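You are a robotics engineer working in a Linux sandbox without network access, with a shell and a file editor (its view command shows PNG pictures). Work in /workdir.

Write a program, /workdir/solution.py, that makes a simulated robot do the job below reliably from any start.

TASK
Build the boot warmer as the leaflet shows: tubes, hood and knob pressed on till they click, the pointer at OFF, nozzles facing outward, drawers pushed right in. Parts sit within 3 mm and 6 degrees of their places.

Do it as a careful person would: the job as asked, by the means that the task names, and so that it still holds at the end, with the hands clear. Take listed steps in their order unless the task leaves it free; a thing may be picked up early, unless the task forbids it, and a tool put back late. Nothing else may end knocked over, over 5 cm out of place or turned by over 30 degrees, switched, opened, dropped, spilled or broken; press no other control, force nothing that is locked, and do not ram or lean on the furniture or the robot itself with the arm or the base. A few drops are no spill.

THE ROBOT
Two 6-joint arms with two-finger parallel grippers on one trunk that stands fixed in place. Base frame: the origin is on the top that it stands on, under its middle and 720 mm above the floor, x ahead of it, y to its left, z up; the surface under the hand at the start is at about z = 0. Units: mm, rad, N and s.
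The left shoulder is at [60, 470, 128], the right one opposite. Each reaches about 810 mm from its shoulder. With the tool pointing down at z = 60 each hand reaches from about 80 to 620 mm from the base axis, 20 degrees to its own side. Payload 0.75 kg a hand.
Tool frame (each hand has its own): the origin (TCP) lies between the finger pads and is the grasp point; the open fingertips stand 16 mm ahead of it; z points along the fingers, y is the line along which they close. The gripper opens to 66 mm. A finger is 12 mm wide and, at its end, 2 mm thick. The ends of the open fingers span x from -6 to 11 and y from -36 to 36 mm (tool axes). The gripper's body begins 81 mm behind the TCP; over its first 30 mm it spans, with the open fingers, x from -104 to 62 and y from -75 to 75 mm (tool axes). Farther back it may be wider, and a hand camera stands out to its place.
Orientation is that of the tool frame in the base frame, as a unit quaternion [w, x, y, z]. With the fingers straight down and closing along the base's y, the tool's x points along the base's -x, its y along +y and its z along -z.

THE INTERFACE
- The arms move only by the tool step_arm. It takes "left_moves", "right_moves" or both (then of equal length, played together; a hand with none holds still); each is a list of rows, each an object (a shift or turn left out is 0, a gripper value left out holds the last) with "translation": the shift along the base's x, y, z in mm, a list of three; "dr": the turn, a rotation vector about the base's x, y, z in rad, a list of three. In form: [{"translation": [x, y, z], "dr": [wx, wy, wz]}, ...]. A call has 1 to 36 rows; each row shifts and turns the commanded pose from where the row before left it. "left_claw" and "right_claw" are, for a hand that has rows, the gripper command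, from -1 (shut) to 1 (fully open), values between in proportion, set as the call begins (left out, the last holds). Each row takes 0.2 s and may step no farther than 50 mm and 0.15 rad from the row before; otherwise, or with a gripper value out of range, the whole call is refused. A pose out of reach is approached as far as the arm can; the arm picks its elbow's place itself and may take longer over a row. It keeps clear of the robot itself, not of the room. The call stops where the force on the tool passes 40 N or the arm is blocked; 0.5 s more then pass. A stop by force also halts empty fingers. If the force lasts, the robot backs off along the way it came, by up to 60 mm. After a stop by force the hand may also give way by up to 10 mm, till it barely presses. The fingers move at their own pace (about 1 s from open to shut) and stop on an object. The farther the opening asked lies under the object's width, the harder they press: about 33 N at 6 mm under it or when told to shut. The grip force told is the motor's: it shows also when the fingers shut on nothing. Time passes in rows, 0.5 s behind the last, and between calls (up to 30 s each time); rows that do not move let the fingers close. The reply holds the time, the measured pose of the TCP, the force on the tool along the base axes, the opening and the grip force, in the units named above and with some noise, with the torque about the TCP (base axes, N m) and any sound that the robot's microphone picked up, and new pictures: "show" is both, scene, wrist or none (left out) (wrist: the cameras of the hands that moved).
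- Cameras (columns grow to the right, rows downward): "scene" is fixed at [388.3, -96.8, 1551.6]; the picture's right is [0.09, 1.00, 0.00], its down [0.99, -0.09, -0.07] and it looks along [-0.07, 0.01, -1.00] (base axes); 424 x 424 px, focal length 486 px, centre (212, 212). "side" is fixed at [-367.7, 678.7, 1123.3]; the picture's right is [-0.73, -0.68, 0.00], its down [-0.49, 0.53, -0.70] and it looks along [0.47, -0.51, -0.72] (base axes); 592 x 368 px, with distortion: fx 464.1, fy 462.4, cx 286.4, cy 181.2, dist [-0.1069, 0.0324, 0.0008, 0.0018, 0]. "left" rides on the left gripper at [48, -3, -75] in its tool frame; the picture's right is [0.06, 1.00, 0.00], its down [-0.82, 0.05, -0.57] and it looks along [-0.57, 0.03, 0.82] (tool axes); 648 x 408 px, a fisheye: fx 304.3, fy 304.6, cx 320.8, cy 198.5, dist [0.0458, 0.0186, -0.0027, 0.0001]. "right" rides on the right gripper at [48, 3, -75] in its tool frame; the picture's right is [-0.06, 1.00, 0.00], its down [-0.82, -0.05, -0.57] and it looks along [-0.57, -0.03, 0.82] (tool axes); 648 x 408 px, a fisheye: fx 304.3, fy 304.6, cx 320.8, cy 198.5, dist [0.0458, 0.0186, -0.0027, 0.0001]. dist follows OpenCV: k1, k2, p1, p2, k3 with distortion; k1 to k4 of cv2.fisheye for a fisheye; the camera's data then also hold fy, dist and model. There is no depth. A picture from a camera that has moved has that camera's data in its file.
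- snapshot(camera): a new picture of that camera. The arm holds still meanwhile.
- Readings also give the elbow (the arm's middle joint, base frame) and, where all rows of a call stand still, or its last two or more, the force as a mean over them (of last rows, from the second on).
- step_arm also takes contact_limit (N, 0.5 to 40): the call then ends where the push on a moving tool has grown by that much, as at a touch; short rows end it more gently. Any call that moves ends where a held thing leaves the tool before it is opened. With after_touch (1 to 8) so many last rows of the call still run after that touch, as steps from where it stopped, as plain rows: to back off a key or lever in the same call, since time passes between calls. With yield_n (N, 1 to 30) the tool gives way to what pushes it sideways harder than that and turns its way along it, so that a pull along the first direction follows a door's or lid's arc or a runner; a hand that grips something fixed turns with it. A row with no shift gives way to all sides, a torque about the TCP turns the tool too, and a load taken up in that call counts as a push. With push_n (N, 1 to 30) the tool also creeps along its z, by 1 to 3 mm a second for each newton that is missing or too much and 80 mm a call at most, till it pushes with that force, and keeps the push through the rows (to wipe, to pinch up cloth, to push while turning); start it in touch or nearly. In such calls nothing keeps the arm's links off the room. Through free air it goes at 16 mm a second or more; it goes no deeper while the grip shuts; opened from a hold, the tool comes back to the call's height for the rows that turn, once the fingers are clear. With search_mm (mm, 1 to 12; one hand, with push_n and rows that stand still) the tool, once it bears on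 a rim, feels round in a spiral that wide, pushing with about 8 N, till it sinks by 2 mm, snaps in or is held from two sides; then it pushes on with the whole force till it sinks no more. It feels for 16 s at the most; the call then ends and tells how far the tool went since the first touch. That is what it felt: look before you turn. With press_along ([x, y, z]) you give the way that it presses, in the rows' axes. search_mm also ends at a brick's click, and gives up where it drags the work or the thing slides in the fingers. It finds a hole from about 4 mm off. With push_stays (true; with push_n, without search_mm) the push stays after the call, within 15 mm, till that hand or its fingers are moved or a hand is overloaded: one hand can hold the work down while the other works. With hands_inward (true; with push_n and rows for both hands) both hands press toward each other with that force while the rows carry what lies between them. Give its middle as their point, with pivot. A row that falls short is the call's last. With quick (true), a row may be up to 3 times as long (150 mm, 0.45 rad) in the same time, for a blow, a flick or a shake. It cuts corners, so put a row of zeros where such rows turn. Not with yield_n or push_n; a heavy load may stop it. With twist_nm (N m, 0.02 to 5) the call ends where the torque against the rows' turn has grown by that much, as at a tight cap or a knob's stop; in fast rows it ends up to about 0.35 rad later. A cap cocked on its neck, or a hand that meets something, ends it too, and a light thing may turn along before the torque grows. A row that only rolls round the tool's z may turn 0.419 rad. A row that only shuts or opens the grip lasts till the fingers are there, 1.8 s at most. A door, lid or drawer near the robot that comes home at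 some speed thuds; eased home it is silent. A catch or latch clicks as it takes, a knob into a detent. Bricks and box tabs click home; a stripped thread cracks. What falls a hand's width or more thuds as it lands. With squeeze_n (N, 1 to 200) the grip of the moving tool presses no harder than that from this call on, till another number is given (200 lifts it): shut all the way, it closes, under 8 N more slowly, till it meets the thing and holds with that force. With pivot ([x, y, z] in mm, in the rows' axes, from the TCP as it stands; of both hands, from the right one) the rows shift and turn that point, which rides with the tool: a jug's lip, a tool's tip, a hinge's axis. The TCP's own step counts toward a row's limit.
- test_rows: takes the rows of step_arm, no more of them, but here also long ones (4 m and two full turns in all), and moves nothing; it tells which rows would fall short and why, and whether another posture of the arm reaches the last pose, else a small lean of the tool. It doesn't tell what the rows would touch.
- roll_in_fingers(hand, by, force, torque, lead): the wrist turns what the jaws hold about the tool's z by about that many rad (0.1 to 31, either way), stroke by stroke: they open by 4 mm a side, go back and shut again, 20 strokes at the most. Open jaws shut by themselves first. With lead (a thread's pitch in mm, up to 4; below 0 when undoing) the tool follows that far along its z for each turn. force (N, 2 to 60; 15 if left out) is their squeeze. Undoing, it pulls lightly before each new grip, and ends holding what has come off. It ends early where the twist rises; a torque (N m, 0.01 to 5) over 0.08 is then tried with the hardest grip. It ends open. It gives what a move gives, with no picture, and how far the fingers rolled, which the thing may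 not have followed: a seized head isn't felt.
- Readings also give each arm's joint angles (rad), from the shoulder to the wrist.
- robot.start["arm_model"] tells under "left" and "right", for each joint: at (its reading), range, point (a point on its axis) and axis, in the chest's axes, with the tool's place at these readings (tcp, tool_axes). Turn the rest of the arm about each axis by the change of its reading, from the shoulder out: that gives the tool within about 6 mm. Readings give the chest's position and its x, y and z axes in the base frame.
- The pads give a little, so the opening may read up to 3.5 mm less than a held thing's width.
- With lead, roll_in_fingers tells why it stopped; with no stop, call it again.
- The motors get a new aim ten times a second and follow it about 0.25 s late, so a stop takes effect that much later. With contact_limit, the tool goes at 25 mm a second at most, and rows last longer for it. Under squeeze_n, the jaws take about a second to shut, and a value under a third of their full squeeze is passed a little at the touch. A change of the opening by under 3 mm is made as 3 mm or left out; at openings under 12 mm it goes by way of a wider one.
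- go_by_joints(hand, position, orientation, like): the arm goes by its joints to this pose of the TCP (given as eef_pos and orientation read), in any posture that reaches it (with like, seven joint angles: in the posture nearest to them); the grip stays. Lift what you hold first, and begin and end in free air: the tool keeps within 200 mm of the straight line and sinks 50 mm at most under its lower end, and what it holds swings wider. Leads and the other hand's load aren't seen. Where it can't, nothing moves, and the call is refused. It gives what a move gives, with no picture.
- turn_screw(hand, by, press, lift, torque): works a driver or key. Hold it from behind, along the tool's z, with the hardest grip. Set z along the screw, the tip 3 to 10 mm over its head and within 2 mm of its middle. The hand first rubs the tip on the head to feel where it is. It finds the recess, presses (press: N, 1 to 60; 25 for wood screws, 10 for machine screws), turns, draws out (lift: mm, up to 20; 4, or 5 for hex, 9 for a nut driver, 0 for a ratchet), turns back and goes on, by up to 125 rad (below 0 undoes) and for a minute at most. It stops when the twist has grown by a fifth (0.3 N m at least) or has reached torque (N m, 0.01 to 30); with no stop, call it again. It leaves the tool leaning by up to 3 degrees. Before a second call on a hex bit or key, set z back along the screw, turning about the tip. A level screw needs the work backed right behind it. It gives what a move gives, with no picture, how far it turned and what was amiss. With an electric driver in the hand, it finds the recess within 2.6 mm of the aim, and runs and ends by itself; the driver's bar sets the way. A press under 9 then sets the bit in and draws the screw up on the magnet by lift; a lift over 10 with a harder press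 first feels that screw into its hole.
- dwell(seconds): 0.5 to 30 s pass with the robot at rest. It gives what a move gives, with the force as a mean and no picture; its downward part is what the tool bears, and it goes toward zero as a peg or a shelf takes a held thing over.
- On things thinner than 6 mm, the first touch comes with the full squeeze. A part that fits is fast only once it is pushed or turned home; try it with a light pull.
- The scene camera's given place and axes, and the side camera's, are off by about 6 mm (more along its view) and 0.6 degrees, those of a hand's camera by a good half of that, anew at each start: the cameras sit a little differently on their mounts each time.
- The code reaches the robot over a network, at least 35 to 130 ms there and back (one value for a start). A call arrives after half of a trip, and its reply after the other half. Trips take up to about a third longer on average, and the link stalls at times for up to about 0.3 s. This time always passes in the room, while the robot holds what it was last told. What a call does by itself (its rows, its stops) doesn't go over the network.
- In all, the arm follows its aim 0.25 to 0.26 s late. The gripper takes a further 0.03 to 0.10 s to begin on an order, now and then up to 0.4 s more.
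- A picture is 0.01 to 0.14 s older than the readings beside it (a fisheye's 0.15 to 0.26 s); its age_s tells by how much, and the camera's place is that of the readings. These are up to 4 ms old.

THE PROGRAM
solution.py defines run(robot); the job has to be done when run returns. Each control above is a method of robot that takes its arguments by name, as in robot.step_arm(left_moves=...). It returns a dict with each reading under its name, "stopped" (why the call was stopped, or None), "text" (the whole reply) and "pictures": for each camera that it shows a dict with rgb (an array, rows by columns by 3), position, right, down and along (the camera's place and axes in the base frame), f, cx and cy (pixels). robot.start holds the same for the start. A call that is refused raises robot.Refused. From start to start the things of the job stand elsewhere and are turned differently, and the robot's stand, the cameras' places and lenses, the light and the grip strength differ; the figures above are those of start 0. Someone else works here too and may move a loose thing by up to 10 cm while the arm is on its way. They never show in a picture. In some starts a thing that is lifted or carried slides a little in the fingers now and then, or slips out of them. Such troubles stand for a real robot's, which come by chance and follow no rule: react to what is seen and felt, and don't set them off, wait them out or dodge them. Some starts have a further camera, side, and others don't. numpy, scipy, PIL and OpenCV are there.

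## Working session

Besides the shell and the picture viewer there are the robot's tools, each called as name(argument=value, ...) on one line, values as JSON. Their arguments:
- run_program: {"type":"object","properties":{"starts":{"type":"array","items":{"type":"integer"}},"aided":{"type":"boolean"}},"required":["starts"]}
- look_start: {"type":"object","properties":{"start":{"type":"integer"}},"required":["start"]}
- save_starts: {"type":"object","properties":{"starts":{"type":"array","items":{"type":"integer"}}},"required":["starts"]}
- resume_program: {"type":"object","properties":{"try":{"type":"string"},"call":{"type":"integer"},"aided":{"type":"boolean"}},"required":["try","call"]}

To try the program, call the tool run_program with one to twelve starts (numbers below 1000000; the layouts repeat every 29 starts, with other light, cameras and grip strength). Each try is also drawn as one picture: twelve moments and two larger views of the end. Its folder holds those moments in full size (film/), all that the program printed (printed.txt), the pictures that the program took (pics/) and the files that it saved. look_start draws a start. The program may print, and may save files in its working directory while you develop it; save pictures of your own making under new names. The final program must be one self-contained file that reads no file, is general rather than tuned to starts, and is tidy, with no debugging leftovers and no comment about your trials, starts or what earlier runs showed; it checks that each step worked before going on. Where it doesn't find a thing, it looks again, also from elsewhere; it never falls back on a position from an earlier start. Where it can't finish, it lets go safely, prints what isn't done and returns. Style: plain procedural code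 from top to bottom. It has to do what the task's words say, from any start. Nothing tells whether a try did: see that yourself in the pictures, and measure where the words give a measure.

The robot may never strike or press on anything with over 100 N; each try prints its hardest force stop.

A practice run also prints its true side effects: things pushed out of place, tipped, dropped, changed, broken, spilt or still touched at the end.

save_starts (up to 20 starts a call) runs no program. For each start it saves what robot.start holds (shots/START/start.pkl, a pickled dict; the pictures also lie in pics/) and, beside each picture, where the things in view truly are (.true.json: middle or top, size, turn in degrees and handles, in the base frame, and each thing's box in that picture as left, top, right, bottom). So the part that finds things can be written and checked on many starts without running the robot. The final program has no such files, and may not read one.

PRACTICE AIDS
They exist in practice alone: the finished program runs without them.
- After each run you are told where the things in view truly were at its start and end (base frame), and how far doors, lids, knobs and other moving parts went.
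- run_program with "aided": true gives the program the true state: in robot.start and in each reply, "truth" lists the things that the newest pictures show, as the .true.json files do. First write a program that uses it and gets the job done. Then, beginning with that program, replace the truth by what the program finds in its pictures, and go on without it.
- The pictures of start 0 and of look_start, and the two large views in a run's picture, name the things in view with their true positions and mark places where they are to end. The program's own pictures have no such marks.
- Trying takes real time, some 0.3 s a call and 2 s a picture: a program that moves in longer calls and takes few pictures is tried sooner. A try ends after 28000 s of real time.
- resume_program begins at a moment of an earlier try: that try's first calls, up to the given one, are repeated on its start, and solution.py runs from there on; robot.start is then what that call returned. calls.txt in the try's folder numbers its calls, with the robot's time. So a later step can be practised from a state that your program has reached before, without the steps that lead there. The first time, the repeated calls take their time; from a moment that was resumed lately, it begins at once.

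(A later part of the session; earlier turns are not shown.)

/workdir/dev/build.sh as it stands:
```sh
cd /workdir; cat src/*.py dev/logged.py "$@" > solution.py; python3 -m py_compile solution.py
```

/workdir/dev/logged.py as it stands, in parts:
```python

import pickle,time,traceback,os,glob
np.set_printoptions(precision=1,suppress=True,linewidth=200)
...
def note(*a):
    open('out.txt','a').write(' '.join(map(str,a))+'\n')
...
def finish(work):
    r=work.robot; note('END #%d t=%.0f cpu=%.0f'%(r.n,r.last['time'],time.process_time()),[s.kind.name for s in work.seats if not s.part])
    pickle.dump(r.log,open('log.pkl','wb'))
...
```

```bash
cd /workdir && grep -v "feed\|  spot" runs/018_start11/out.txt | cut -c1-190; cat runs/018_start11/printed.txt | head
```

```text
restored /workdir/runs/017_start11/check.pkl 263 0.0
== #263 t=532 hood right cost 0.1 grip 22 from [-211.7  -51.8   15.5] to seat [21.8  0.2 79. ]
   seen 0.86 [-1.3 -0.2  0.1 -0.2 -0.6  0.4] err[-1.  -0.5 -0.1] yaw 150/151 tilt 1/0
   seen 0.86 [-0.  -0.1  0.   0.  -0.1  0. ] err[-0.9 -0.6 -0.1] yaw 150/151 tilt 1/0
   at [-0.1 -0.2  0.1 -1.6  0.1 -0.9] [ 0.1 -1.2 -2.3]
   shut 56.7 57.2 [0.3 0.7 0.4]
   held 0.89 2211 [ 0.3 -0.9  0.1 -0.4  0.5  3. ] open 56.7 err[-0.1 -0.1  0.7] yaw 150/150 tilt 1/1
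   held 0.87 2165 [-0.4  0.7 -0.2  0.2 -0.1 -0.4] open 56.7 err[ 0.5 -0.2  0. ] yaw -90/-90 tilt 3/3
   support 0.95 1050 [-0.  -0.2  0.   0.5 -0.4 -0. ]
   held 0.90 2277 [ 0.1  0.   0.   0.  -0.   0. ] open 56.7 err[-0.4  0.1  0.2] yaw -89/-90 tilt 1/1
   support 0.87 2355 [-0.  -0.2  0.  -0.4 -0.   0. ]
   mouth [0. 0.] [ 0.3  0.4 29. ] [3.5 5.3 0.3]
      press 12 [0.8 0.1 1.8] [ 1.2  2.9 10.9] [ 1.  -0.6 -0.1]
      press 18 [0.8 0.3 1.5] [ 0.3 -0.4 15.5] [ 1.1 -0.6 -0.4]
   #290 None ['heard: snap']
      press 24 [ 0.   0.1 -0.4] [ 0.4  1.6 23.1] [ 0.8 -0.5 -0.3]
      eased [ 0.   0.  -0.1] [0.  0.9 1.1]
== #296 t=585 knob right cost 0.4 grip 290 from [-218.  -258.5    9.7] to seat [-45.6  -0.4  79.5]
   seen 0.77 [ 0.5  0.1 -1.7 -0.1  0.3 -1.8] err[-0.1 -0.2 -1.1] yaw 138/-41 tilt 3/0
   seen 0.76 [ 0.3  0.6  0.4  0.   0.2 -0.7] err[-0.1 -0.  -1.8] yaw 139/-41 tilt 3/0
   at [-0.3 -0.1 -0.2  0.1 -0.2 -0.5] [ 1.8  2.7 -0.2]
   shut 29.4 29.5 [ 1.5  2.  -0.7]
   held 0.62 150 [ 0.6  0.9 -0.   0.1 -0.1 -0.7] open 29.4 err[ 0.6 -0.  -0.7] yaw 139/-40 tilt 3/0
   held 0.69 198 [ 0.3 -0.1  0.5  0.2  0.1 -0.2] open 29.4 err[ 0.2 -0.1 -0.7] yaw 90/-89 tilt 2/4
   support 0.90 1179 [ 0.1  0.1 -0.1 -0.2  0.7  0. ]
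   held 0.66 193 [ 0.3 -0.1  0.1  0.1  0.1 -0.2] open 29.4 err[-0.  -0.1 -0.5] yaw 90/-89 tilt 1/3
   support 0.88 2400 [ 0.   0.  -0.   0.1 -0.1  0.2]
   mouth [0. 0.] [ 0.5 -1.8 17.1] [1.2 1.4 0.6]
      press 12 [ 0.3  0.3 -0.4] [ 1.1  0.3 15.1] [ 0.5 -0.1 -0.1]
      press 18 [ 0.3  0.1 -0.5] [-2.9 -2.7 15.5] [ 0.7 -0.3 -0.2]
   #325 None ['heard: snap']
      press 24 [-0.1 -0.2 -1.6] [ 0.7  1.1 23.3] [ 0.4 -0.1 -0.2]
      eased [-0.1 -0.3 -1.5] [0.6 0.5 1.5]
   support 0.90 2751 [-0.   0.1  0.  -0.1 -0.5  0.4]
   placed knob 0.70 [ 0.1 -2.9  1.4  0.5  0.1 -0.8] err[-0.  -0.1  0.1] yaw 91/-89 tilt 3/0
== #332 t=632 long tube right cost 0.4 grip 64 from [ 105.1 -385.5   89.1] to seat [ 43. -95.  79.]
   seen 0.68 [-0.1 -0.1 -0.4 -0.7 -0.1  0.2] err[-0.5 -0.6  0.3] yaw 2/-90 tilt 0/0
   seen 0.54 [ 0.  -0.1 -0.8  0.5  0.4  0. ] err[-0.1 -0.1  0.4] yaw 1/-90 tilt 0/0
   at [-0.1 -0.1 -0.1  0.1 -0.3  0.4] [0.5 0.5 1.9]
   shut 30.4 31 [1.1 0.5 6.5]
   held 0.45 392 [-0.3  0.1  0.3 -0.   0.1 -1. ] open 30.4 err[-0.3  0.3  0.2] yaw 1/-90 tilt 0/0
   held 0.46 386 [-0.   0.   0.1  0.1  0.1  0. ] open 30.4 err[-0.8  0.6  0.6] yaw 0/-91 tilt 1/1
   support 0.91 756 [ 0.1  0.1  0.1  0.2  0.1 -0.2]
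   held 0.45 374 [ 0.  -0.   0.1 -0.  -0.  -0. ] open 30.4 err[-0.7  0.8 -0. ] yaw 0/-91 tilt 0/0
   support 0.90 1497 [ 0.1  0.2 -0.   0.2 -0.2 -0.3]
   mouth [0. 0.] [ 0.1  0.2 20.1] [ 2.9  3.7 -0.2]
      press 12 [0.2 0.3 1.8] [ 1.2  0.8 10.2] [ 0.2 -0.2  0.1]
      press 18 [0.3 0.3 1.5] [-0.8  1.3 16.6] [ 0.3 -0.3 -0. ]
   #355 None ['heard: snap']
      press 24 [-0.2  0.6  0.5] [-0.5 -0.3 22.1] [ 0.2 -0.3 -0.1]
      eased [-0.   0.4  0.8] [ 1.7  2.8 -1.4]
== #362 t=675 long tube left cost 0.4 grip 91 from [105.1 385.   88.6] to seat [42.5 95.3 79. ]
   seen 0.69 [-0.7 -0.1  0.3 -0.1  1.4  0.6] err[-0.   1.3  0.1] yaw 100/-90 tilt 1/0
   seen 0.71 [-0.2 -0.1 -0.7  0.1  0.3  0. ] err[0.  1.6 0.2] yaw 100/-90 tilt 1/0
   at [ 0.2  0.2 -0.2  0.5 -0.2  0.4] [ 0.2  0.4 -1.9]
   shut 30.1 31 [ 0.5 -1.1 -0.8]
   held 0.69 463 [ 0.2 -0.1 -0.2  1.2 -0.1  0.1] open 30.1 err[-0.1  2.1 -0.2] yaw 100/-90 tilt 1/1
   held 0.52 342 [-0.1 -0.3  0.   0.1  0.1  0.9] open 30.1 err[ 0.   1.  -0.7] yaw 75/-115 tilt 1/2
   support 0.94 675 [ 0.1  0.1 -0.1  0.7 -0.3 -0.5]
   held 0.50 307 [ 0.1 -0.2  0.1  0.1 -0.   0.7] open 30.1 err[ 0.4  1.1 -2.2] yaw 75/-115 tilt 1/1
   support 0.89 1245 [ 0.1 -0.1 -0.1  0.1 -0.1 -0.3]
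   mouth [0. 0.] [-0.7  0.5 19.9] [ 1.9 -1.5 -1.5]
      press 12 [ 0.1 -1.  -0.3] [-0.7  1.2 12.1] [-0.9 -0.1  0.4]
      press 18 [ 0.1 -0.8 -0.3] [ 1.5 -1.  15.7] [-1.  -0.3  0.6]
   #395 None ['heard: snap']
      press 24 [ 0.3 -0.1 -1. ] [-4.6  3.3 18.9] [-0.8 -0.1  0.8]
      eased [ 0.3 -0.  -1.1] [-0.5  0.4  1.6]
== #401 t=729 short tube left cost 0.2 grip 50 from [ 29.9 385.   58.6] to seat [-42.6  95.3  79. ]
   seen 0.90 [-1.2  2.2 -1.  -1.6 -0.8  3.1] err[-1.7 -0.8  2.7] yaw -18/-90 tilt 2/0
   seen 0.72 [-0.  -0.1 -0.   0.   0.4 -1.3] err[-1.7 -0.4  1.4] yaw -18/-90 tilt 2/0
   at [-0.2  0.4  0.1  0.6  0.7  0.7] [-3.1  1.6 -0.2]
   shut 29.7 31 [-1.1  0.6  1.8]
   held 0.67 592 [-1.7 -1.5 -0.4 -1.6  1.   0.5] open 29.7 err[-0.1  0.1  0.4] yaw -18/-90 tilt 0/0
   held 0.64 538 [-0.  -0.1  0.1 -0.1  0.1  0. ] open 29.7 err[-0.6 -0.3  0.6] yaw 165/93 tilt 4/4
   support 0.95 657 [-0.3 -0.2  0.1 -0.4 -0.7 -0.5]
   held 0.65 549 [ 0.3 -0.2 -0.2 -0.1 -0.1 -0.1] open 29.7 err[-0.3 -0.2  0.3] yaw 166/93 tilt 1/1
   support 0.96 1005 [-0.2 -0.2  0.  -0.3  0.2 -0.4]
   mouth [0. 0.] [ 0.7 -0.5 22.1] [-0.6 -0.7  0.7]
   #428 stopped in row 1 (left hand): it sank and bears again, or is held from two sides; the commanded pose is now the measured one ['the left tool went since the first touch: [-0.2, 0.2, -
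      felt [  1.3  -1.3 -12.7] [ 1.3 -0.8  1.8] [-1.1 -1.9 -0.5]
      press 12 [ 1.2 -0.8  1.5] [-0.7  0.4 13.3] [ 0.1 -0.  -0.3]
      press 18 [ 1.3 -0.8  1.5] [-0.1 -0.2 14.4] [-0.1 -0.1  0. ]
   #434 None ['heard: snap']
      press 24 [0.6 0.1 0.6] [ 0.7 -0.6 25.6] [-0.1  0.   0.2]
      eased [0.3 0.  0.5] [ 1.9 -3.7  0.5]
== #439 t=787 short tube right cost 0.9 grip 54 from [  28.6 -495.5   18.7] to seat [-42.7 -95.8  79. ]
   seen 0.77 [ 0.   0.2 -0.2 -0.8 -0.2 -0.5] err[-0.2 -0.7  0.2] yaw -99/83 tilt 92/92
   seen 0.71 [-0.1 -0.  -0.   0.   0.   0.2] err[-0.1 -0.6  0.4] yaw -99/83 tilt 92/92
   at [ 0.2 -0.1 -0.1  0.6 -0.7  0.2] [-2.6  1.   1.8]
   shut 30.4 31 [-1.9  1.4  1.4]
   held 0.64 552 [-0.2 -0.2  0.   0.2 -0.2 -0.3] open 30.4 err[-0.2 -0.3  0.5] yaw -101/81 tilt 92/92
   held 0.61 546 [ 0.1 -0.   0.2 -0.  -0.2  0.2] open 30.1 err[-0.5 -0.4  0.4] yaw 136/-55 tilt 3/3
   support 0.81 468 [ 0.2  0.   0.1 -0.6  0.8 -0.5]
   held 0.59 537 [ 0.  0. -0.  0. -0. -0.] open 30.1 err[0.  0.1 0. ] yaw 135/-55 tilt 0/0
   support 0.64 1122 [ 0.2  0.1  0.1  0.2 -0.4 -0.4]
   mouth [0. 0.] [-0.4  0.  19.9] [ 1.2  3.  -1.5]
      press 12 [-0.1  0.   1.6] [ 0.2 -0.7 14.1] [-0.1 -0.5  0.4]
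      press 18 [-0.   0.2  1.6] [ 0.  -1.5 15.8] [-0.1 -0.5  0.4]
   #464 None ['heard: snap']
      press 24 [0.1 0.2 0.6] [ 1.8  1.2 20.5] [-0.2 -0.3  0.5]
      eased [0.  0.1 0.9] [-1.3 -0.3 -0.4]
== #470 t=837 nozzle left cost 2.3 grip 56 from [ 91.2 334.2  23.7] to seat [ 42.2  95.5 219. ]
   seen 0.79 [-1.5  0.7  0.4  0.5  1.1  0.4] err[0.7 1.3 0.1] yaw -139/-140 tilt 91/90
   seen 0.72 [ 0.8 -0.8  0.4 -0.4  0.1  0.1] err[0.3 1.4 0.2] yaw -139/-140 tilt 90/90
   at [ 0.1  0.1 -0.2  0.7  0.2  0.8] [ 1.5 -1.  -2.8]
   shut 31.1 32.7 [ 2.3 -0.8  0.3]
   held 0.73 433 [ 1.2 -1.2  1.5  0.4  0.5 -0.1] open 30.8 err[0.4 1.5 0.6] yaw -140/-141 tilt 92/91
   held 0.62 334 [-0.8 -2.5 -1.2  0.5 -0.2  0.3] open 30.8 err[-0.7 -0.6 -0.5] yaw 89/89 tilt 5/5
   support 0.63 687 [ 0.   0.  -0.  -0.1 -1.2  1.2]
   held 0.63 329 [-0.4 -0.4 -0.1  0.3 -0.1 -0.2] open 30.8 err[-0.6 -0.2 -0.5] yaw 90/90 tilt 0/1
   support 0.59 1362 [0.  0.  0.  0.2 0.1 0.9]
   mouth [0. 0.] [ 0.   0.9 20.4] [ 0.4 -1.1 -1.2]
      eased [-0.1  0.8 -0.2] [ 0.9 -3.1 -0.2]
   support 0.63 2103 [-0.   0.2 -0.3  0.7 -0.3  0.6]
   placed nozzle 0.72 [2.6 1.5 0.3 0.4 2.2 0.3] err[-1.5 -0.2  0.3] yaw 90/90 tilt 3/0
== #505 t=891 nozzle right cost 2.8 grip 163 from [ 136.  -172.2   20.7] to seat [ 41.6 -95.7 219. ]
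   seen 0.81 [-0.6  0.6 -0.1  0.3 -0.   0.5] err[ 0.3 -0.2  0.2] yaw -45/-44 tilt 86/85
   seen 0.72 [ 0.6  0.8 -0.1  0.3 -0.   0. ] err[ 0.6 -0.2  0.3] yaw -45/-44 tilt 86/85
   at [ 0.1 -0.1 -0.5  0.3 -0.1  0.5] [-2.1 -1.  -0.8]
   shut 30.8 32.7 [2.6 1.5 0. ]
   held 0.74 385 [ 0.1  0.3 -1.9  0.3  0.3  0.3] open 30.8 err[ 0.7 -0.3  0.3] yaw -42/-42 tilt 85/85
   held 0.77 410 [-0.3  0.2 -0.2 -0.1  0.   0.1] open 30.8 err[-1.1  0.2  0.7] yaw -91/-92 tilt 3/3
   support 0.68 705 [0.1 0.1 0.2 0.1 0.6 1.6]
   held 0.74 390 [-0.1  0.1  0.  -0.  -0.   0. ] open 30.8 err[-1.1  0.6  0.9] yaw -90/-91 tilt 1/2
   support 0.58 1203 [ 0.2  0.   0.2  0.4 -0.3  2.2]
   mouth [0. 0.] [-0.2  0.1 22.1] [-1.   0.7  1.1]
      eased [ 0.6  0.2 -1.5] [1.6 3.  1.3]
   support 0.63 2160 [ 0.2  0.2 -0.1  1.5 -0.9  0.6]
   placed nozzle 0.88 [ 0.6  0.3  0.3 -0.4 -0.7  0.2] err[-0.9  0.4  0.5] yaw -90/-90 tilt 1/0
== #541 t=954 nozzle right cost 4.7 grip 590 from [ 140.6 -263.5   20.6] to seat [-44.1 -94.7 159. ]
   seen 0.72 [ 0.7  0.2  0.2 -1.2 -0.4 -0.9] err[-1.6 -0.9 -1.3] yaw -86/-85 tilt 90/89
   seen 0.66 [ 2.1  0.2 -0.3 -0.4 -0.1 -0.9] err[-2.  -0.9 -2.2] yaw -86/-85 tilt 90/89
   at [ 0.1  0.2 -0.1 -0.3 -0.4 -1.7] [0.2 2.4 8.5]
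   shut 30.8 32.7 [0.  1.1 5.4]
   held 0.73 336 [ 0.3  0.8  0.7  1.  -0.1 -4.1] open 30.8 err[ 0.1 -0.1  0.4] yaw -86/-86 tilt 89/89
   held 0.77 385 [-0.9 -0.2  0.2  0.8  0.1 -0.8] open 30.8 err[-0.4  0.3  0.5] yaw -90/-90 tilt 3/3
   support 0.57 939 [-0.1 -0.   0.1  0.3 -0.  -0.5]
   held 0.77 389 [-0.1  0.  -0.  -0.  -0.   0. ] open 30.8 err[-1.   0.2  0.3] yaw -90/-90 tilt 0/0
   support 0.50 1764 [-0.  -0.1 -0.1  0.1  0.3 -0.2]
   mouth [0. 0.] [ 0.3 -0.1 19.8] [ 0.5  1.1 -2.6]
      eased [-0.2 -0.6  0.7] [0.1 3.7 0.5]
   support 0.61 2265 [-0.  -0.1 -0.2 -0.4  0.4  0.5]
   placed nozzle 0.85 [ 0.2  0.8  0.8  0.5 -0.2  0.5] err[-1.   1.3  0.6] yaw -89/-90 tilt 1/0
== #573 t=1012 nozzle left cost 4.9 grip 825 from [154.6 254.6  20.2] to seat [-43.2  95.5 159. ]
   seen 0.77 [-0.7  0.4 -0.6 -0.   0.1 -0.3] err[-0.4  0.7 -0. ] yaw 142/142 tilt 110/111
   seen 0.73 [ 0.1 -0.1  0.   0.1  0.1 -0.1] err[-0.3  0.7 -0.1] yaw 142/142 tilt 110/111
   at [-0.2 -0.1  0.1 -2.   1.9  1. ] [ 2.  -2.   0.1]
   shut 24.1 27.167939999999998 [ 2.5 -0.8  0.3]
   held 0.68 351 [-2.2 -1.6  0.4 -2.1  2.8  0.6] open 24.1 err[0.6 0.9 0.4] yaw 143/143 tilt 109/109
   held 0.63 330 [-0.9  0.5  0.7 -0.2  0.4  0.5] open 24.1 err[-0.9  0.1  0.5] yaw 87/87 tilt 2/4
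   support 0.81 444 [ 0.1 -0.2  0.3 -0.4 -0.3  0.1]
   held 0.64 341 [-0.3 -0.1  0.2 -0.  -0.   0. ] open 24.1 err[-0.4 -0.   1. ] yaw 90/90 tilt 0/2
   support 0.71 1176 [-0.1 -0.1  0.  -0.8 -0.1 -0.9]
   mouth [0. 0.] [-0.7 -0.4 23.4] [ 1.2 -2.3 -2.3]
      press 12 [ 0.8 -1.7  2.4] [ 0.1  0.7 12.3] [-1.9  0.1  0.2]
      eased [ 0.7 -1.7  2.4] [ 1.9 -2.1 -1.6]
   support 0.63 2049 [-0.1 -0.3 -0.2  0.5 -0.1 -0.5]
   placed nozzle 0.78 [-0.1  0.5 -0.1  0.3  0.5  1.7] err[-0.7  1.2  0.8] yaw 90/90 tilt 1/0
== #610 inspect
   support 0.63 3810 [-0.  -0.  -0.  -0.8  0.1  0.4]
   placed drawer 0.69 [ 0.4 -0.4 -0.1  0.5 -0.2 -1.4] err[-0.7  0.4 -0.2] yaw 90/90 tilt 0/0
   support 0.63 3825 [-0.  -0.   0.  -0.   0.   0.5]
   placed knob 0.83 [ 0.7 -0.2  1.5  0.1  0.2 -0.2] err[-0.1  0.1  0.8] yaw 92/-89 tilt 1/0
   support 0.63 3822 [-0.  -0.  -0.  -0.1  0.2  0.4]
   placed nozzle 0.76 [1.2 1.3 0.6 0.6 0.9 0.5] err[-0.6  0.7  0.4] yaw 91/90 tilt 2/0
   support 0.63 3804 [-0.  -0.  -0.  -0.1  0.1  0.4]
   placed nozzle 0.72 [ 0.   0.7  0.2 -0.7  0.2  0.1] err[-0.3  0.2  0.2] yaw 90/90 tilt 1/0
   support 0.56 4257 [-0.2  0.   0.1  0.2 -0.1  0.1]
   placed drawer 0.69 [-0.4  1.   0.   0.8  0.3 -0.5] err[-0.4 -1.2  0.5] yaw -90/-90 tilt 1/0
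   support 0.56 4200 [-0.2  0.   0.   0.1  0.6  0.1]
   placed nozzle 0.79 [ 0.4 -0.3  0.3  0.5 -0.4  0.5] err[-0.2  0.6  0.6] yaw -90/-90 tilt 1/0
   support 0.56 4206 [-0.2  0.   0.   0.1  0.5  0.1]
   placed nozzle 0.56 [-1.   0.8 -1.   1.1 -0.   0.4] err[0.4 0.4 0.2] yaw -91/-90 tilt 1/0
END #620 t=1118 cpu=53 []
```

View /workdir/runs/018_start11/film.png

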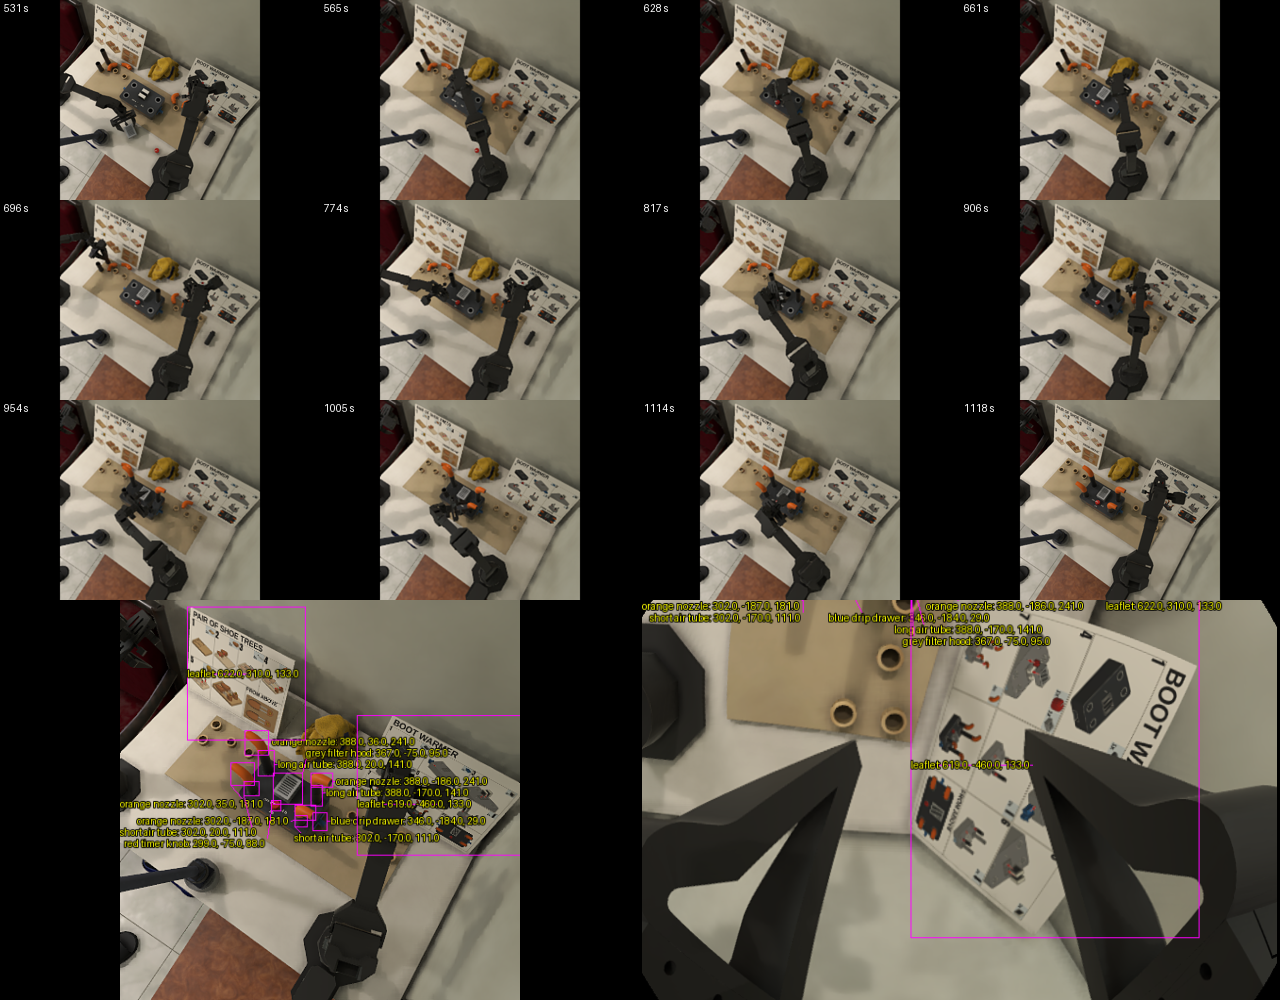

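```bash
cd /workdir && python3 - <<'E'
s=open('dev/logged.py').read()
s=s.replace("import pickle,time,traceback,os,glob","import pickle,time,traceback,os,glob,resource")
s=s.replace("note('END #%d t=%.0f cpu=%.0f'%(r.n,r.last['time'],time.process_time())","note('END #%d t=%.0f cpu=%.0f mem=%.0f'%(r.n,r.last['time'],time.process_time(),resource.getrusage(0).ru_maxrss/1e3)")
open('dev/logged.py','w').write(s)
E
sh dev/build.sh; df -h /workdir | tail -1; du -sh runs
```

```text
/dev/vda        252G  3.1G   79G   4% /
1.6G	runs
```

run_program(starts=[29,30,31,32,33,34], aided=true)

```text
start 29: the program ran to its end; ended at 1120 s after 651 calls; force stops 0; side effects: none; picture: runs/019_start29/film.png
truly, at the start (base frame, mm): orange nozzle middle [419.0, 223.0, 24.0], turned -59.0 degrees; orange nozzle middle [471.0, -266.0, 24.0], turned -174.0 degrees; orange nozzle middle [439.0, 270.0, 49.0], turned -1.0 degrees; orange nozzle middle [438.0, -321.0, 49.0], turned -2.0 degrees; white filter cartridge middle [471.0, 113.0, 31.0], turned 75.0 degrees; blue drip drawer middle [249.0, 171.0, 22.0], turned 80.0 degrees; white filter cartridge middle [304.0, -471.0, 10.0], turned 7.0 degrees; blue drip drawer middle [328.0, -256.0, 22.0], turned 124.0 degrees; long air tube middle [483.0, 346.0, 25.0], turned 154.0 degrees; long air tube middle [450.0, -410.0, 89.0], turned -90.0 degrees; short air tube middle [308.0, 369.0, 27.0], turned 135.0 degrees; short air tube middle [404.0, -488.0, 18.0], turned -75.0 degrees; grey filter hood middle [204.0, 294.0, 25.0], turned -108.0 degrees; red timer knob middle [358.0, -363.0, 18.0], turned -97.0 degrees; boot warmer base middle [345.0, -25.0, 49.0], turned -90.0 degrees; beige work board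 middle [345.0, -25.0, 14.0], turned -90.0 degrees
truly, at the end (base frame, mm): orange nozzle middle [389.0, 85.0, 241.0], turned 90.0 degrees; orange nozzle middle [389.0, -136.0, 241.0], turned -90.0 degrees; orange nozzle middle [302.0, 86.0, 181.0], turned 90.0 degrees; orange nozzle middle [303.0, -136.0, 181.0], turned -90.0 degrees; white filter cartridge middle [348.0, -25.0, 81.0], turned 90.0 degrees; blue drip drawer middle [346.0, 84.0, 29.0], turned 90.0 degrees; white filter cartridge middle [387.0, -25.0, 81.0], turned 90.0 degrees; blue drip drawer middle [345.0, -135.0, 29.0], turned -90.0 degrees; long air tube middle [388.0, 70.0, 141.0], turned 78.0 degrees; long air tube middle [388.0, -120.0, 141.0], turned 103.0 degrees; short air tube middle [302.0, 70.0, 111.0], turned -169.0 degrees; short air tube middle [302.0, -120.0, 111.0], turned -168.0 degrees; grey filter hood middle [367.0, -25.0, 96.0], turned 90.0 degrees; red timer knob middle [299.0, -25.0, 90.0], turned -89.0 degrees; leaflet middle [617.0, -401.0, 133.0], turned -91.0 degrees; leaflet middle [619.0, 360.0, 133.0], turned -90.0 degrees

start 30: the program ran to its end; ended at 1148 s after 633 calls; force stops 0; side effects: none; picture: runs/019_start30/film.png
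truly, at the start (base frame, mm): orange nozzle middle [439.0, 240.0, 49.0], turned 1.0 degrees; orange nozzle middle [298.0, -226.0, 30.0], turned 129.0 degrees; orange nozzle middle [453.0, 302.0, 24.0], turned 155.0 degrees; orange nozzle middle [439.0, -270.0, 49.0], turned 0.0 degrees; white filter cartridge middle [458.0, 147.0, 31.0], turned 102.0 degrees; blue drip drawer middle [174.0, 268.0, 19.0], turned 177.0 degrees; white filter cartridge middle [364.0, -281.0, 31.0], turned 36.0 degrees; blue drip drawer middle [184.0, -142.0, 20.0], turned -126.0 degrees; long air tube middle [450.0, 410.0, 89.0], turned -90.0 degrees; long air tube middle [419.0, -380.0, 25.0], turned -141.0 degrees; short air tube middle [385.0, 459.0, 22.0], turned 63.0 degrees; short air tube middle [319.0, -354.0, 27.0], turned -53.0 degrees; grey filter hood middle [219.0, 377.0, 25.0], turned 134.0 degrees; red timer knob middle [218.0, -304.0, 18.0], turned -52.0 degrees; boot warmer base middle [345.0, 25.0, 49.0], turned -90.0 degrees; beige work board middle [345.0, 25.0, 14.0], turned -90.0 degrees
truly, at the end (base frame, mm): orange nozzle middle [302.0, 135.0, 181.0], turned 90.0 degrees; orange nozzle middle [388.0, 137.0, 241.0], turned 90.0 degrees; orange nozzle middle [388.0, -86.0, 241.0], turned -92.0 degrees; orange nozzle middle [302.0, -86.0, 181.0], turned -90.0 degrees; white filter cartridge middle [387.0, 25.0, 81.0], turned 90.0 degrees; blue drip drawer middle [346.0, 134.0, 29.0], turned 90.0 degrees; white filter cartridge middle [348.0, 25.0, 81.0], turned -90.0 degrees; blue drip drawer middle [345.0, -84.0, 29.0], turned -90.0 degrees; long air tube middle [388.0, 120.0, 141.0], turned 1.0 degrees; long air tube middle [388.0, -70.0, 141.0], turned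 -171.0 degrees; short air tube middle [302.0, 120.0, 111.0], turned 79.0 degrees; short air tube middle [302.0, -70.0, 111.0], turned -169.0 degrees; grey filter hood middle [367.0, 25.0, 95.0], turned -90.0 degrees; red timer knob middle [299.0, 25.0, 88.0], turned -88.0 degrees; leaflet middle [608.0, -294.0, 133.0], turned -88.0 degrees; leaflet middle [619.0, 410.0, 133.0], turned -90.0 degrees
drawer: stopped in row 22 (left hand): the held thing left the tool; the commanded pose is now the measured one; trying again

start 31: the program ran to its end; ended at 1458 s after 787 calls; force stops 0; side effects: none; picture: runs/019_start31/film.png
truly, at the start (base frame, mm): orange nozzle middle [509.0, 110.0, 21.0], turned -115.0 degrees; orange nozzle middle [483.0, -245.0, 22.0], turned -62.0 degrees; orange nozzle middle [439.0, 265.0, 49.0], turned -16.0 degrees; orange nozzle middle [439.0, -320.0, 49.0], turned 0.0 degrees; white filter cartridge middle [336.0, 251.0, 31.0], turned 133.0 degrees; blue drip drawer middle [222.0, 213.0, 22.0], turned 140.0 degrees; white filter cartridge middle [272.0, -438.0, 31.0], turned 101.0 degrees; blue drip drawer middle [195.0, -238.0, 21.0], turned -10.0 degrees; long air tube middle [460.0, 280.0, 26.0], turned 39.0 degrees; long air tube middle [340.0, -376.0, 27.0], turned 95.0 degrees; short air tube middle [347.0, 409.0, 23.0], turned 18.0 degrees; short air tube middle [382.0, -496.0, 18.0], turned -57.0 degrees; grey filter hood middle [225.0, 398.0, 21.0], turned 113.0 degrees; red timer knob middle [335.0, -337.0, 18.0], turned 2.0 degrees; boot warmer base middle [345.0, -25.0, 49.0], turned -90.0 degrees; beige work board middle [345.0, -25.0, 14.0], turned -90.0 degrees
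truly, at the end (base frame, mm): orange nozzle middle [388.0, -136.0, 241.0], turned -90.0 degrees; orange nozzle middle [389.0, 85.0, 241.0], turned 90.0 degrees; orange nozzle middle [304.0, 86.0, 181.0], turned 85.0 degrees; orange nozzle middle [302.0, -136.0, 181.0], turned -92.0 degrees; white filter cartridge middle [386.0, -25.0, 81.0], turned -90.0 degrees; blue drip drawer middle [346.0, 84.0, 29.0], turned 90.0 degrees; white filter cartridge middle [348.0, -26.0, 81.0], turned 90.0 degrees; blue drip drawer middle [346.0, -134.0, 29.0], turned -90.0 degrees; long air tube middle [389.0, 70.0, 141.0], turned 13.0 degrees; long air tube middle [388.0, -120.0, 141.0], turned 26.0 degrees; short air tube middle [303.0, 70.0, 111.0], turned 149.0 degrees; short air tube middle [302.0, -120.0, 111.0], turned -122.0 degrees; grey filter hood middle [368.0, -25.0, 95.0], turned -91.0 degrees; red timer knob middle [300.0, -25.0, 88.0], turned -91.0 degrees; leaflet middle [619.0, 360.0, 133.0], turned -90.0 degrees; leaflet middle [619.0, -410.0, 133.0], turned -90.0 degrees
cartridge: stopped in row 6 (left hand): the held thing left the tool; the commanded pose is now the measured one; trying again
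nozzle: it does not go in; trying again

start 32: the program ran to its end; ended at 1162 s after 717 calls; force stops 0; side effects: none; picture: runs/019_start32/film.png
truly, at the start (base frame, mm): orange nozzle middle [439.0, 190.0, 49.0], turned 0.0 degrees; orange nozzle middle [379.0, -222.0, 27.0], turned 142.0 degrees; orange nozzle middle [439.0, 270.0, 49.0], turned 0.0 degrees; orange nozzle middle [502.0, -302.0, 19.0], turned -137.0 degrees; white filter cartridge middle [368.0, 281.0, 31.0], turned -72.0 degrees; blue drip drawer middle [98.0, 182.0, 13.0], turned -34.0 degrees; white filter cartridge middle [271.0, -468.0, 22.0], turned 27.0 degrees; blue drip drawer middle [260.0, -221.0, 22.0], turned 83.0 degrees; long air tube middle [450.0, 360.0, 89.0], turned -90.0 degrees; long air tube middle [474.0, -452.0, 24.0], turned 171.0 degrees; short air tube middle [305.0, 492.0, 18.0], turned -75.0 degrees; short air tube middle [375.0, -410.0, 59.0], turned -90.0 degrees; grey filter hood middle [237.0, 310.0, 25.0], turned 98.0 degrees; red timer knob middle [166.0, -337.0, 9.0], turned -80.0 degrees; boot warmer base middle [345.0, -25.0, 49.0], turned -90.0 degrees; beige work board middle [345.0, -25.0, 14.0], turned -90.0 degrees
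truly, at the end (base frame, mm): orange nozzle middle [302.0, 86.0, 181.0], turned 90.0 degrees; orange nozzle middle [302.0, -135.0, 181.0], turned -90.0 degrees; orange nozzle middle [387.0, 86.0, 241.0], turned 95.0 degrees; orange nozzle middle [388.0, -135.0, 241.0], turned -89.0 degrees; white filter cartridge middle [387.0, -25.0, 81.0], turned -90.0 degrees; blue drip drawer middle [346.0, 84.0, 29.0], turned 90.0 degrees; white filter cartridge middle [349.0, -24.0, 81.0], turned 90.0 degrees; blue drip drawer middle [346.0, -134.0, 29.0], turned -90.0 degrees; long air tube middle [388.0, 70.0, 141.0], turned -103.0 degrees; long air tube middle [388.0, -120.0, 141.0], turned 177.0 degrees; short air tube middle [302.0, 70.0, 111.0], turned 119.0 degrees; short air tube middle [302.0, -120.0, 111.0], turned -51.0 degrees; grey filter hood middle [367.0, -25.0, 95.0], turned 90.0 degrees; red timer knob middle [299.0, -25.0, 88.0], turned -87.0 degrees; leaflet middle [619.0, 360.0, 133.0], turned -90.0 degrees; leaflet middle [623.0, -410.0, 133.0], turned -91.0 degrees

start 33: the program ran to its end; ended at 1364 s after 719 calls; force stops 0; side effects: none; picture: runs/019_start33/film.png
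truly, at the start (base frame, mm): orange nozzle middle [405.0, 219.0, 26.0], turned 44.0 degrees; orange nozzle middle [420.0, -115.0, 30.0], turned -18.0 degrees; orange nozzle middle [438.0, 341.0, 22.0], turned 68.0 degrees; orange nozzle middle [433.0, -242.0, 21.0], turned -22.0 degrees; white filter cartridge middle [118.0, 348.0, 10.0], turned 57.0 degrees; blue drip drawer middle [111.0, 244.0, 18.0], turned 154.0 degrees; white filter cartridge middle [251.0, -447.0, 22.0], turned -157.0 degrees; blue drip drawer middle [186.0, -196.0, 22.0], turned 158.0 degrees; long air tube middle [400.0, 410.0, 89.0], turned -90.0 degrees; long air tube middle [390.0, -501.0, 17.0], turned 178.0 degrees; short air tube middle [333.0, 336.0, 27.0], turned -11.0 degrees; short air tube middle [325.0, -360.0, 59.0], turned -90.0 degrees; grey filter hood middle [238.0, 440.0, 25.0], turned 66.0 degrees; red timer knob middle [284.0, -292.0, 18.0], turned 22.0 degrees; boot warmer base middle [295.0, 25.0, 49.0], turned -90.0 degrees; beige work board middle [295.0, 25.0, 14.0], turned -90.0 degrees
truly, at the end (base frame, mm): orange nozzle middle [251.0, -86.0, 181.0], turned -93.0 degrees; orange nozzle middle [337.0, 136.0, 241.0], turned 94.0 degrees; orange nozzle middle [338.0, -85.0, 241.0], turned -91.0 degrees; orange nozzle middle [252.0, 135.0, 181.0], turned 90.0 degrees; white filter cartridge middle [337.0, 25.0, 81.0], turned -90.0 degrees; blue drip drawer middle [296.0, 134.0, 29.0], turned 90.0 degrees; blue drip drawer middle [296.0, -84.0, 29.0], turned -90.0 degrees; long air tube middle [338.0, 120.0, 141.0], turned -97.0 degrees; long air tube middle [338.0, -70.0, 141.0], turned -29.0 degrees; short air tube middle [252.0, 120.0, 111.0], turned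 162.0 degrees; short air tube middle [252.0, -70.0, 111.0], turned -43.0 degrees; grey filter hood middle [317.0, 25.0, 95.0], turned -90.0 degrees; red timer knob middle [249.0, 25.0, 88.0], turned -92.0 degrees; leaflet middle [570.0, -352.0, 133.0], turned -90.0 degrees; leaflet middle [569.0, 410.0, 133.0], turned -90.0 degrees
cartridge: something is in the way; trying again

start 34: the program ran to its end; ended at 1314 s after 746 calls; force stops 0; side effects: none; picture: runs/019_start34/film.png
truly, at the start (base frame, mm): orange nozzle middle [439.0, 190.0, 49.0], turned 0.0 degrees; orange nozzle middle [358.0, -216.0, 24.0], turned -87.0 degrees; orange nozzle middle [439.0, 270.0, 49.0], turned 0.0 degrees; orange nozzle middle [439.0, -320.0, 49.0], turned 0.0 degrees; white filter cartridge middle [486.0, 117.0, 31.0], turned -58.0 degrees; blue drip drawer middle [257.0, 203.0, 22.0], turned 0.0 degrees; white filter cartridge middle [134.0, -352.0, 22.0], turned 83.0 degrees; blue drip drawer middle [216.0, -249.0, 22.0], turned -143.0 degrees; long air tube middle [450.0, 360.0, 89.0], turned -90.0 degrees; long air tube middle [501.0, -469.0, 17.0], turned -7.0 degrees; short air tube middle [331.0, 292.0, 27.0], turned 14.0 degrees; short air tube middle [357.0, -502.0, 18.0], turned 33.0 degrees; grey filter hood middle [212.0, 359.0, 25.0], turned 160.0 degrees; red timer knob middle [306.0, -380.0, 18.0], turned -173.0 degrees; boot warmer base middle [345.0, -25.0, 49.0], turned -90.0 degrees; beige work board middle [345.0, -25.0, 14.0], turned -90.0 degrees
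truly, at the end (base frame, mm): orange nozzle middle [301.0, 85.0, 181.0], turned 91.0 degrees; orange nozzle middle [302.0, -136.0, 181.0], turned -90.0 degrees; orange nozzle middle [387.0, 85.0, 241.0], turned 91.0 degrees; orange nozzle middle [388.0, -136.0, 241.0], turned -90.0 degrees; white filter cartridge middle [386.0, -26.0, 81.0], turned -90.0 degrees; blue drip drawer middle [345.0, 83.0, 29.0], turned 90.0 degrees; white filter cartridge middle [348.0, -26.0, 81.0], turned -90.0 degrees; blue drip drawer middle [346.0, -135.0, 29.0], turned -90.0 degrees; long air tube middle [387.0, 69.0, 141.0], turned 76.0 degrees; long air tube middle [388.0, -121.0, 141.0], turned 55.0 degrees; short air tube middle [301.0, 69.0, 111.0], turned 156.0 degrees; short air tube middle [302.0, -121.0, 111.0], turned 174.0 degrees; grey filter hood middle [366.0, -26.0, 95.0], turned 90.0 degrees; red timer knob middle [298.0, -26.0, 88.0], turned -89.0 degrees; leaflet middle [619.0, 360.0, 133.0], turned -90.0 degrees; leaflet middle [619.0, -410.0, 133.0], turned -90.0 degrees
long tube: something is in the way; trying again
long tube: it is not where it was; trying again
```

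```bash
cd /workdir; for s in 29 30 31 32 33 34; do echo "--- $s"; grep -h "END\|!!\|MEND" runs/019_start$s/out.txt | cut -c1-170; grep -c "snap" runs/019_start$s/out.txt; done; grep -v "feed\|  spot" runs/019_start29/out.txt | awk '/== .* hood/,/== .* long tube/' | cut -c1-170
```

```text
--- 29
END #651 t=1120 cpu=144 mem=264 []
6
--- 30
!! TROUBLE #55 stopped in row 22 (left hand): the held thing left the tool; the commanded pose is now the measured one
END #633 t=1148 cpu=153 mem=277 []
6
--- 31
!! TROUBLE #101 stopped in row 6 (left hand): the held thing left the tool; the commanded pose is now the measured one
!! TROUBLE #711 it does not go in
END #787 t=1458 cpu=181 mem=276 []
6
--- 32
== #571 t=924 nozzle left cost 0.2 grip 6 from [ 43.2 111.6 244.3] to MEND [ 43.5  94.6 219. ]
== #634 t=1012 nozzle right cost 0.2 grip 6 from [  48.8 -115.   247.2] to MEND [ 43.5 -95.2 219. ]
== #657 t=1047 nozzle right cost 0.2 grip 6 from [  43.2 -111.1  245.2] to MEND [ 43.3 -94.6 219. ]
== #682 t=1076 nozzle right cost 0.2 grip 6 from [  42.4 -113.2  245. ] to MEND [ 43.3 -95.2 219. ]
END #717 t=1162 cpu=154 mem=262 []
6
--- 33
== #141 t=361 drawer left cost 0.1 grip 2 from [ -0.3 106.3  34.4] to MEND [  0.2 103.5  17.2]
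!! TROUBLE #203 something is in the way
== #663 t=1242 nozzle left cost 0.0 grip 4 from [ 41.2 110.5 244.5] to MEND [ 41.8  93.9 219. ]
== #693 t=1323 nozzle left cost 0.0 grip 5 from [ 42.3 111.8 241.7] to MEND [ 43.4  95.6 219. ]
END #719 t=1364 cpu=172 mem=269 []
6
--- 34
!! TROUBLE #409 something is in the way
!! TROUBLE #440 it is not where it was
== #724 t=1277 knob right cost 0.7 grip 198 from [-45.3  -0.5  88.9] to MEND [-45.8  -0.3  79.5]
END #746 t=1314 cpu=179 mem=267 []
6
== #221 t=440 hood left cost 0.5 grip 19 from [-140.8  319.2   24.9] to seat [21.9 -0.3 79. ]
   seen 0.88 [-0.1  0.1  0.1 -0.4  0.5 -0.4] err[-0.2  0.6 -0.5] yaw -108/-108 tilt 0/0
   seen 0.86 [-0.   0.  -0.   0.1 -0.1  0.2] err[-0.1  0.5 -0.2] yaw -108/-108 tilt 0/0
   at [0.1 0.2 0.3 0.4 0.5 0.9] [-0.8 -1.4 -2.7]
   shut 56.9 57.2 [ 1.9 -1.2 -0.3]
   held 0.86 1964 [-0.2  0.4  0.1 -0.   0.6  0.3] open 56.9 err[ 0.1  0.5 -0. ] yaw -108/-108 tilt 1/1
   held 0.88 2030 [-0.  -0.   0.  -0.1 -0.1  0. ] open 56.9 err[0.1 0.5 0.2] yaw 90/90 tilt 4/4
   support 0.90 1260 [ 0.  -0.2 -0.1  0.4 -0.1 -0.2]
   held 0.89 2057 [-0.   0.1 -0.  -0.  -0.   0. ] open 56.9 err[ 0.2  0.4 -0.3] yaw 90/90 tilt 2/2
   support 0.75 2652 [ 0.1  0.3  0.  -0.4  0.   0.1]
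   mouth [0. 0.] [ 0.3 -0.3 29.2] [ 4. -8.  1.]
      press 12 [ 0.2 -0.1  0.9] [-0.8  2.6  9.5] [-0.9 -0.7  0. ]
      press 18 [0.2 0.  0.6] [ 0.4  0.2 17.7] [-0.8 -0.6 -0. ]
   #249 None ['heard: snap']
      press 24 [ 0.1  0.4 -0.3] [ 3.  -5.5 21.4] [-0.7 -0.5 -0.1]
      eased [ 0.2  0.3 -0. ] [ 1.1  0.3 -1.8]
   #253 None ['heard: pop']
== #255 t=491 knob right cost 0.3 grip 184 from [  13.  -338.6   18.2] to seat [-46.2  -0.2  79.5]
   seen 0.60 [ 0.7 -0.5  1.5  0.3  0.3 -1.1] err[ 0.3 -0.3 -0.9] yaw 82/-97 tilt 4/0
   seen 0.56 [-0.2 -0.1  0.6 -0.   0.  -0.2] err[ 0.3 -0.3 -1.1] yaw 83/-97 tilt 4/0
   at [ 0.   0.2 -0.1 -0.2  0.5  0.9] [1.8 0.7 1.7]
   shut 28.4 29.5 [-2.  -0.8  3.1]
   held 0.57 142 [-1.3 -7.5  1.4 -4.2  0.4  6.6] open 28.4 err[-4.6  1.8 -8.4] yaw 81/-97 tilt 6/0
   held 0.54 133 [ 0.1  0.1 -0.1 -0.1 -0.   0.2] open 28.4 err[-3.5  1.1 -8.5] yaw 90/-89 tilt 1/7
   support 0.94 987 [-0.3 -0.3  0.1  0.1 -0.3 -1.1]
   held 0.53 136 [-0.2 -0.9  0.1 -0.  -0.   0.1] open 28.4 err[-4.6  1.3 -8.4] yaw 90/-88 tilt 1/6
   support 0.81 1896 [-0.1 -0.1  0.  -0.4  0.3 -0.6]
   mouth [0. 0.] [ 0.   0.3 16.1] [-2.7 -4.5 -1.8]
      press 12 [0.6 0.2 2.5] [-1.1  0.2  9.7] [ 0.3 -0.1 -0.1]
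      press 18 [0.7 0.2 2.1] [ 2.5  0.9 17.5] [ 0.5 -0.2 -0.1]
      press 24 [1.3 0.1 1. ] [-1.1 -1.5 23. ] [ 0.6 -0.3 -0.2]
      press 29 [1.2 0.  0.9] [ 2.7  2.8 24.3] [ 0.6 -0.3 -0.2]
      press 33 [ 2.   0.  -0.4] [ 1.6 -0.8 28.4] [ 0.5 -0.3 -0.2]
      eased [ 2.4 -0.5 -0.7] [0.7 2.5 0.8]
   held 0.67 190 [-0.9 -2.2 -2.2  5.5 -0.6 -6.6] open 28.4 err[-0.2  0.2 -3.2] yaw 92/-88 tilt 3/8
   support 0.69 1908 [-0.3  0.1  0.  -0.2  0.2 -0.5]
   mouth [-1.5  0. ] [ 0.1 -0.4 15.9] [0.  1.1 1.5]
   #296 stopped in row 1 (right hand): it sank and bears again, or is held from two sides; the commanded pose is now the measured one ['the right tool went since the firs
      felt [ 2.2  0.2 -9.3] [ 0.5 -0.6 -0.8] [-0.4 -1.  -0.9]
      press 12 [ 0.6  0.1 -1.3] [-0.1  0.   8.5] [ 0.4 -0.4  0.1]
      press 18 [ 0.5  0.1 -1.8] [ 0.8  0.  17. ] [ 0.5 -0.2  0.2]
      press 24 [ 0.2  0.2 -2.3] [-1.1 -0.8 19.2] [ 0.5 -0.3  0.3]
   #304 None ['heard: snap']
      press 29 [ 0.2 -0.1 -3.2] [ 2.7  4.1 30.9] [ 0.4 -0.2  0.5]
   #306 None ['heard: pop']
      eased [ 0.8  0.4 -1.5] [-0.8  0.5  2.7]
   support 0.91 2244 [-0.2 -0.1 -0.1  0.3  0.8  0.1]
   placed knob 0.74 [ 1.8 -2.2  2.8  0.5  0.5  0.8] err[-0.   0.  -0.6] yaw 93/-89 tilt 3/0
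== #311 t=569 long tube right cost 0.4 grip 64 from [ 104.9 -385.6   89.2] to seat [ 43.2 -95.4  79. ]
```

```bash
cd /workdir && export OMP_NUM_THREADS=1 OPENBLAS_NUM_THREADS=1; grep -h "heard" runs/019*/out.txt | sed 's/.*heard/heard/' | sort | uniq -c; cat tmp/f1.py; python3 tmp/f1.py 019_start29 246 256; python3 tmp/f1.py 019_start29 300 311
```

```text
      2 heard: pop']
     36 heard: snap']
      1 heard: thud']
exec(open('/workdir/dev/run.py').read())
name=sys.argv[1]; a,b=map(int,sys.argv[2:4]); log=logof(name); work=state(name,a)
for n in range(a,b+1):
    nm,k,r=log[n-1]
    if nm!='step_arm': print(n,nm); continue
    for h in SIDE:
        if h+'_moves' in k:
            T=tool_pose(work.arms[h],read_joints(r,h)); print(n,h[0],'%.1f'%r['time'],len(k[h+'_moves']),'cmd',sum(np.array(x.get('translation',[0,0,0]),float) for x in k[h+'_moves']),'pinch',apply(T,PINCH),'F',r[h+'_ft_force'],'open',r[h+'_opening'],r[h+'_grasp_force'],[(t['name'][-5:],t['centre'],t['yaw'],t['tilt']) for t in r.get('truth',[]) if len(sys.argv)>4 and sys.argv[4] in t['name'] and r['pictures']])
246 l 481.7 2 cmd [-0.5 -1.5 -3.7] pinch [ 23.   -0.2 100. ] F [-1.7, 1.4, 10.9] open 56.9 32.5 []
247 l 482.5 1 cmd [-3.3 -0.1 -2.9] pinch [ 23.   -0.2 100. ] F [-0.8, 2.6, 9.5] open 56.9 32.2 []
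248 l 483.3 1 cmd [ -1.8   5.4 -15.1] pinch [23.  -0.1 99.6] F [0.4, 0.2, 17.7] open 56.9 32.4 []
249 l 484.1 1 cmd [ -1.    2.8 -10.3] pinch [22.9  0.2 98.7] F [3.0, -5.5, 21.4] open 56.9 32.8 []
250 l 484.8 1 cmd [ 5.5 -5.  45.8] pinch [23.   0.3 98.9] F [3.5, -10.5, 2.3] open 56.9 32.8 []
251 l 485.6 1 cmd [ -4.8 -11.1   8.7] pinch [23.   0.3 99. ] F [1.1, 0.3, -1.8] open 56.9 32.3 []
252 l 487.4 5 cmd [0. 0. 0.] pinch [21.4 -3.7 99.8] F [1.3, -1.0, -2.3] open 65.9 0.0 []
253 l 488.4 2 cmd [-6.8 -0.9 18.2] pinch [ 15.   -6.2 117.5] F [0.8, 0.3, -0.4] open 65.9 0.7 []
254 l 489.6 3 cmd [-10.7   3.3   9.8] pinch [ -0.4  -8.6 132.1] F [3.1, -6.8, 0.3] open 65.9 0.1 []
255 l 491.0 4 cmd [-10.    3.8  28.7] pinch [-10.2  -3.4 158.8] F [0.4, 0.4, -1.8] open 65.9 0.1 []
256 l 496.3 15 cmd [ 64.  399.3 218.1] pinch [ 55.3 393.  393.3] F [3.9, -1.1, 3.2] open 65.9 0.1 []
300 r 557.4 1 cmd [ -0.8  -1.7 -12. ] pinch [-46.7   0.   92.1] F [-0.9, 1.3, 10.0] open 28.4 32.9 []
301 r 558.2 1 cmd [-4.2  1.8 -2.2] pinch [-46.7   0.   92.1] F [-0.1, 0.0, 8.5] open 28.4 33.0 []
302 r 559.0 1 cmd [ -3.   -3.1 -11.5] pinch [-46.8   0.1  91.6] F [0.8, 0.0, 17.0] open 28.4 32.7 []
303 r 559.8 1 cmd [ 0.  -3.2 -8.3] pinch [-47.1   0.2  91.1] F [-1.1, -0.8, 19.2] open 28.4 32.9 []
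304 r 560.6 1 cmd [ -4.9  -3.2 -12.4] pinch [-47.1  -0.2  90.2] F [2.7, 4.1, 30.9] open 28.4 33.1 []
305 r 561.4 1 cmd [10.8  7.2 45.2] pinch [-46.9  -0.4  90.3] F [2.5, 9.0, 2.6] open 28.4 33.1 []
306 r 562.1 1 cmd [-2.   9.2  7.3] pinch [-46.7   0.1  90.7] F [-0.3, -4.3, -3.5] open 28.4 33.5 []
307 r 562.9 1 cmd [ 2.5 -6.1 -5.9] pinch [-46.5   0.3  91.9] F [-0.8, 0.5, 2.7] open 28.4 32.7 []
308 r 564.9 5 cmd [0. 0. 0.] pinch [-46.3   0.9  92.3] F [-0.3, 0.6, -0.9] open 51.1 0.1 []
309 r 566.0 2 cmd [-2.9  1.2 18.7] pinch [-47.3   0.4 103.3] F [0.3, 1.8, -2.3] open 51.1 0.2 []
310 r 567.4 4 cmd [-4.6  0.3 19.9] pinch [-53.2   1.  123.7] F [1.1, -0.3, -2.1] open 51.1 0.1 []
311 r 568.8 4 cmd [-6.6 -0.4 29.3] pinch [-58.7   2.6 152.4] F [0.4, 0.0, -2.1] open 51.1 0.1 []
```

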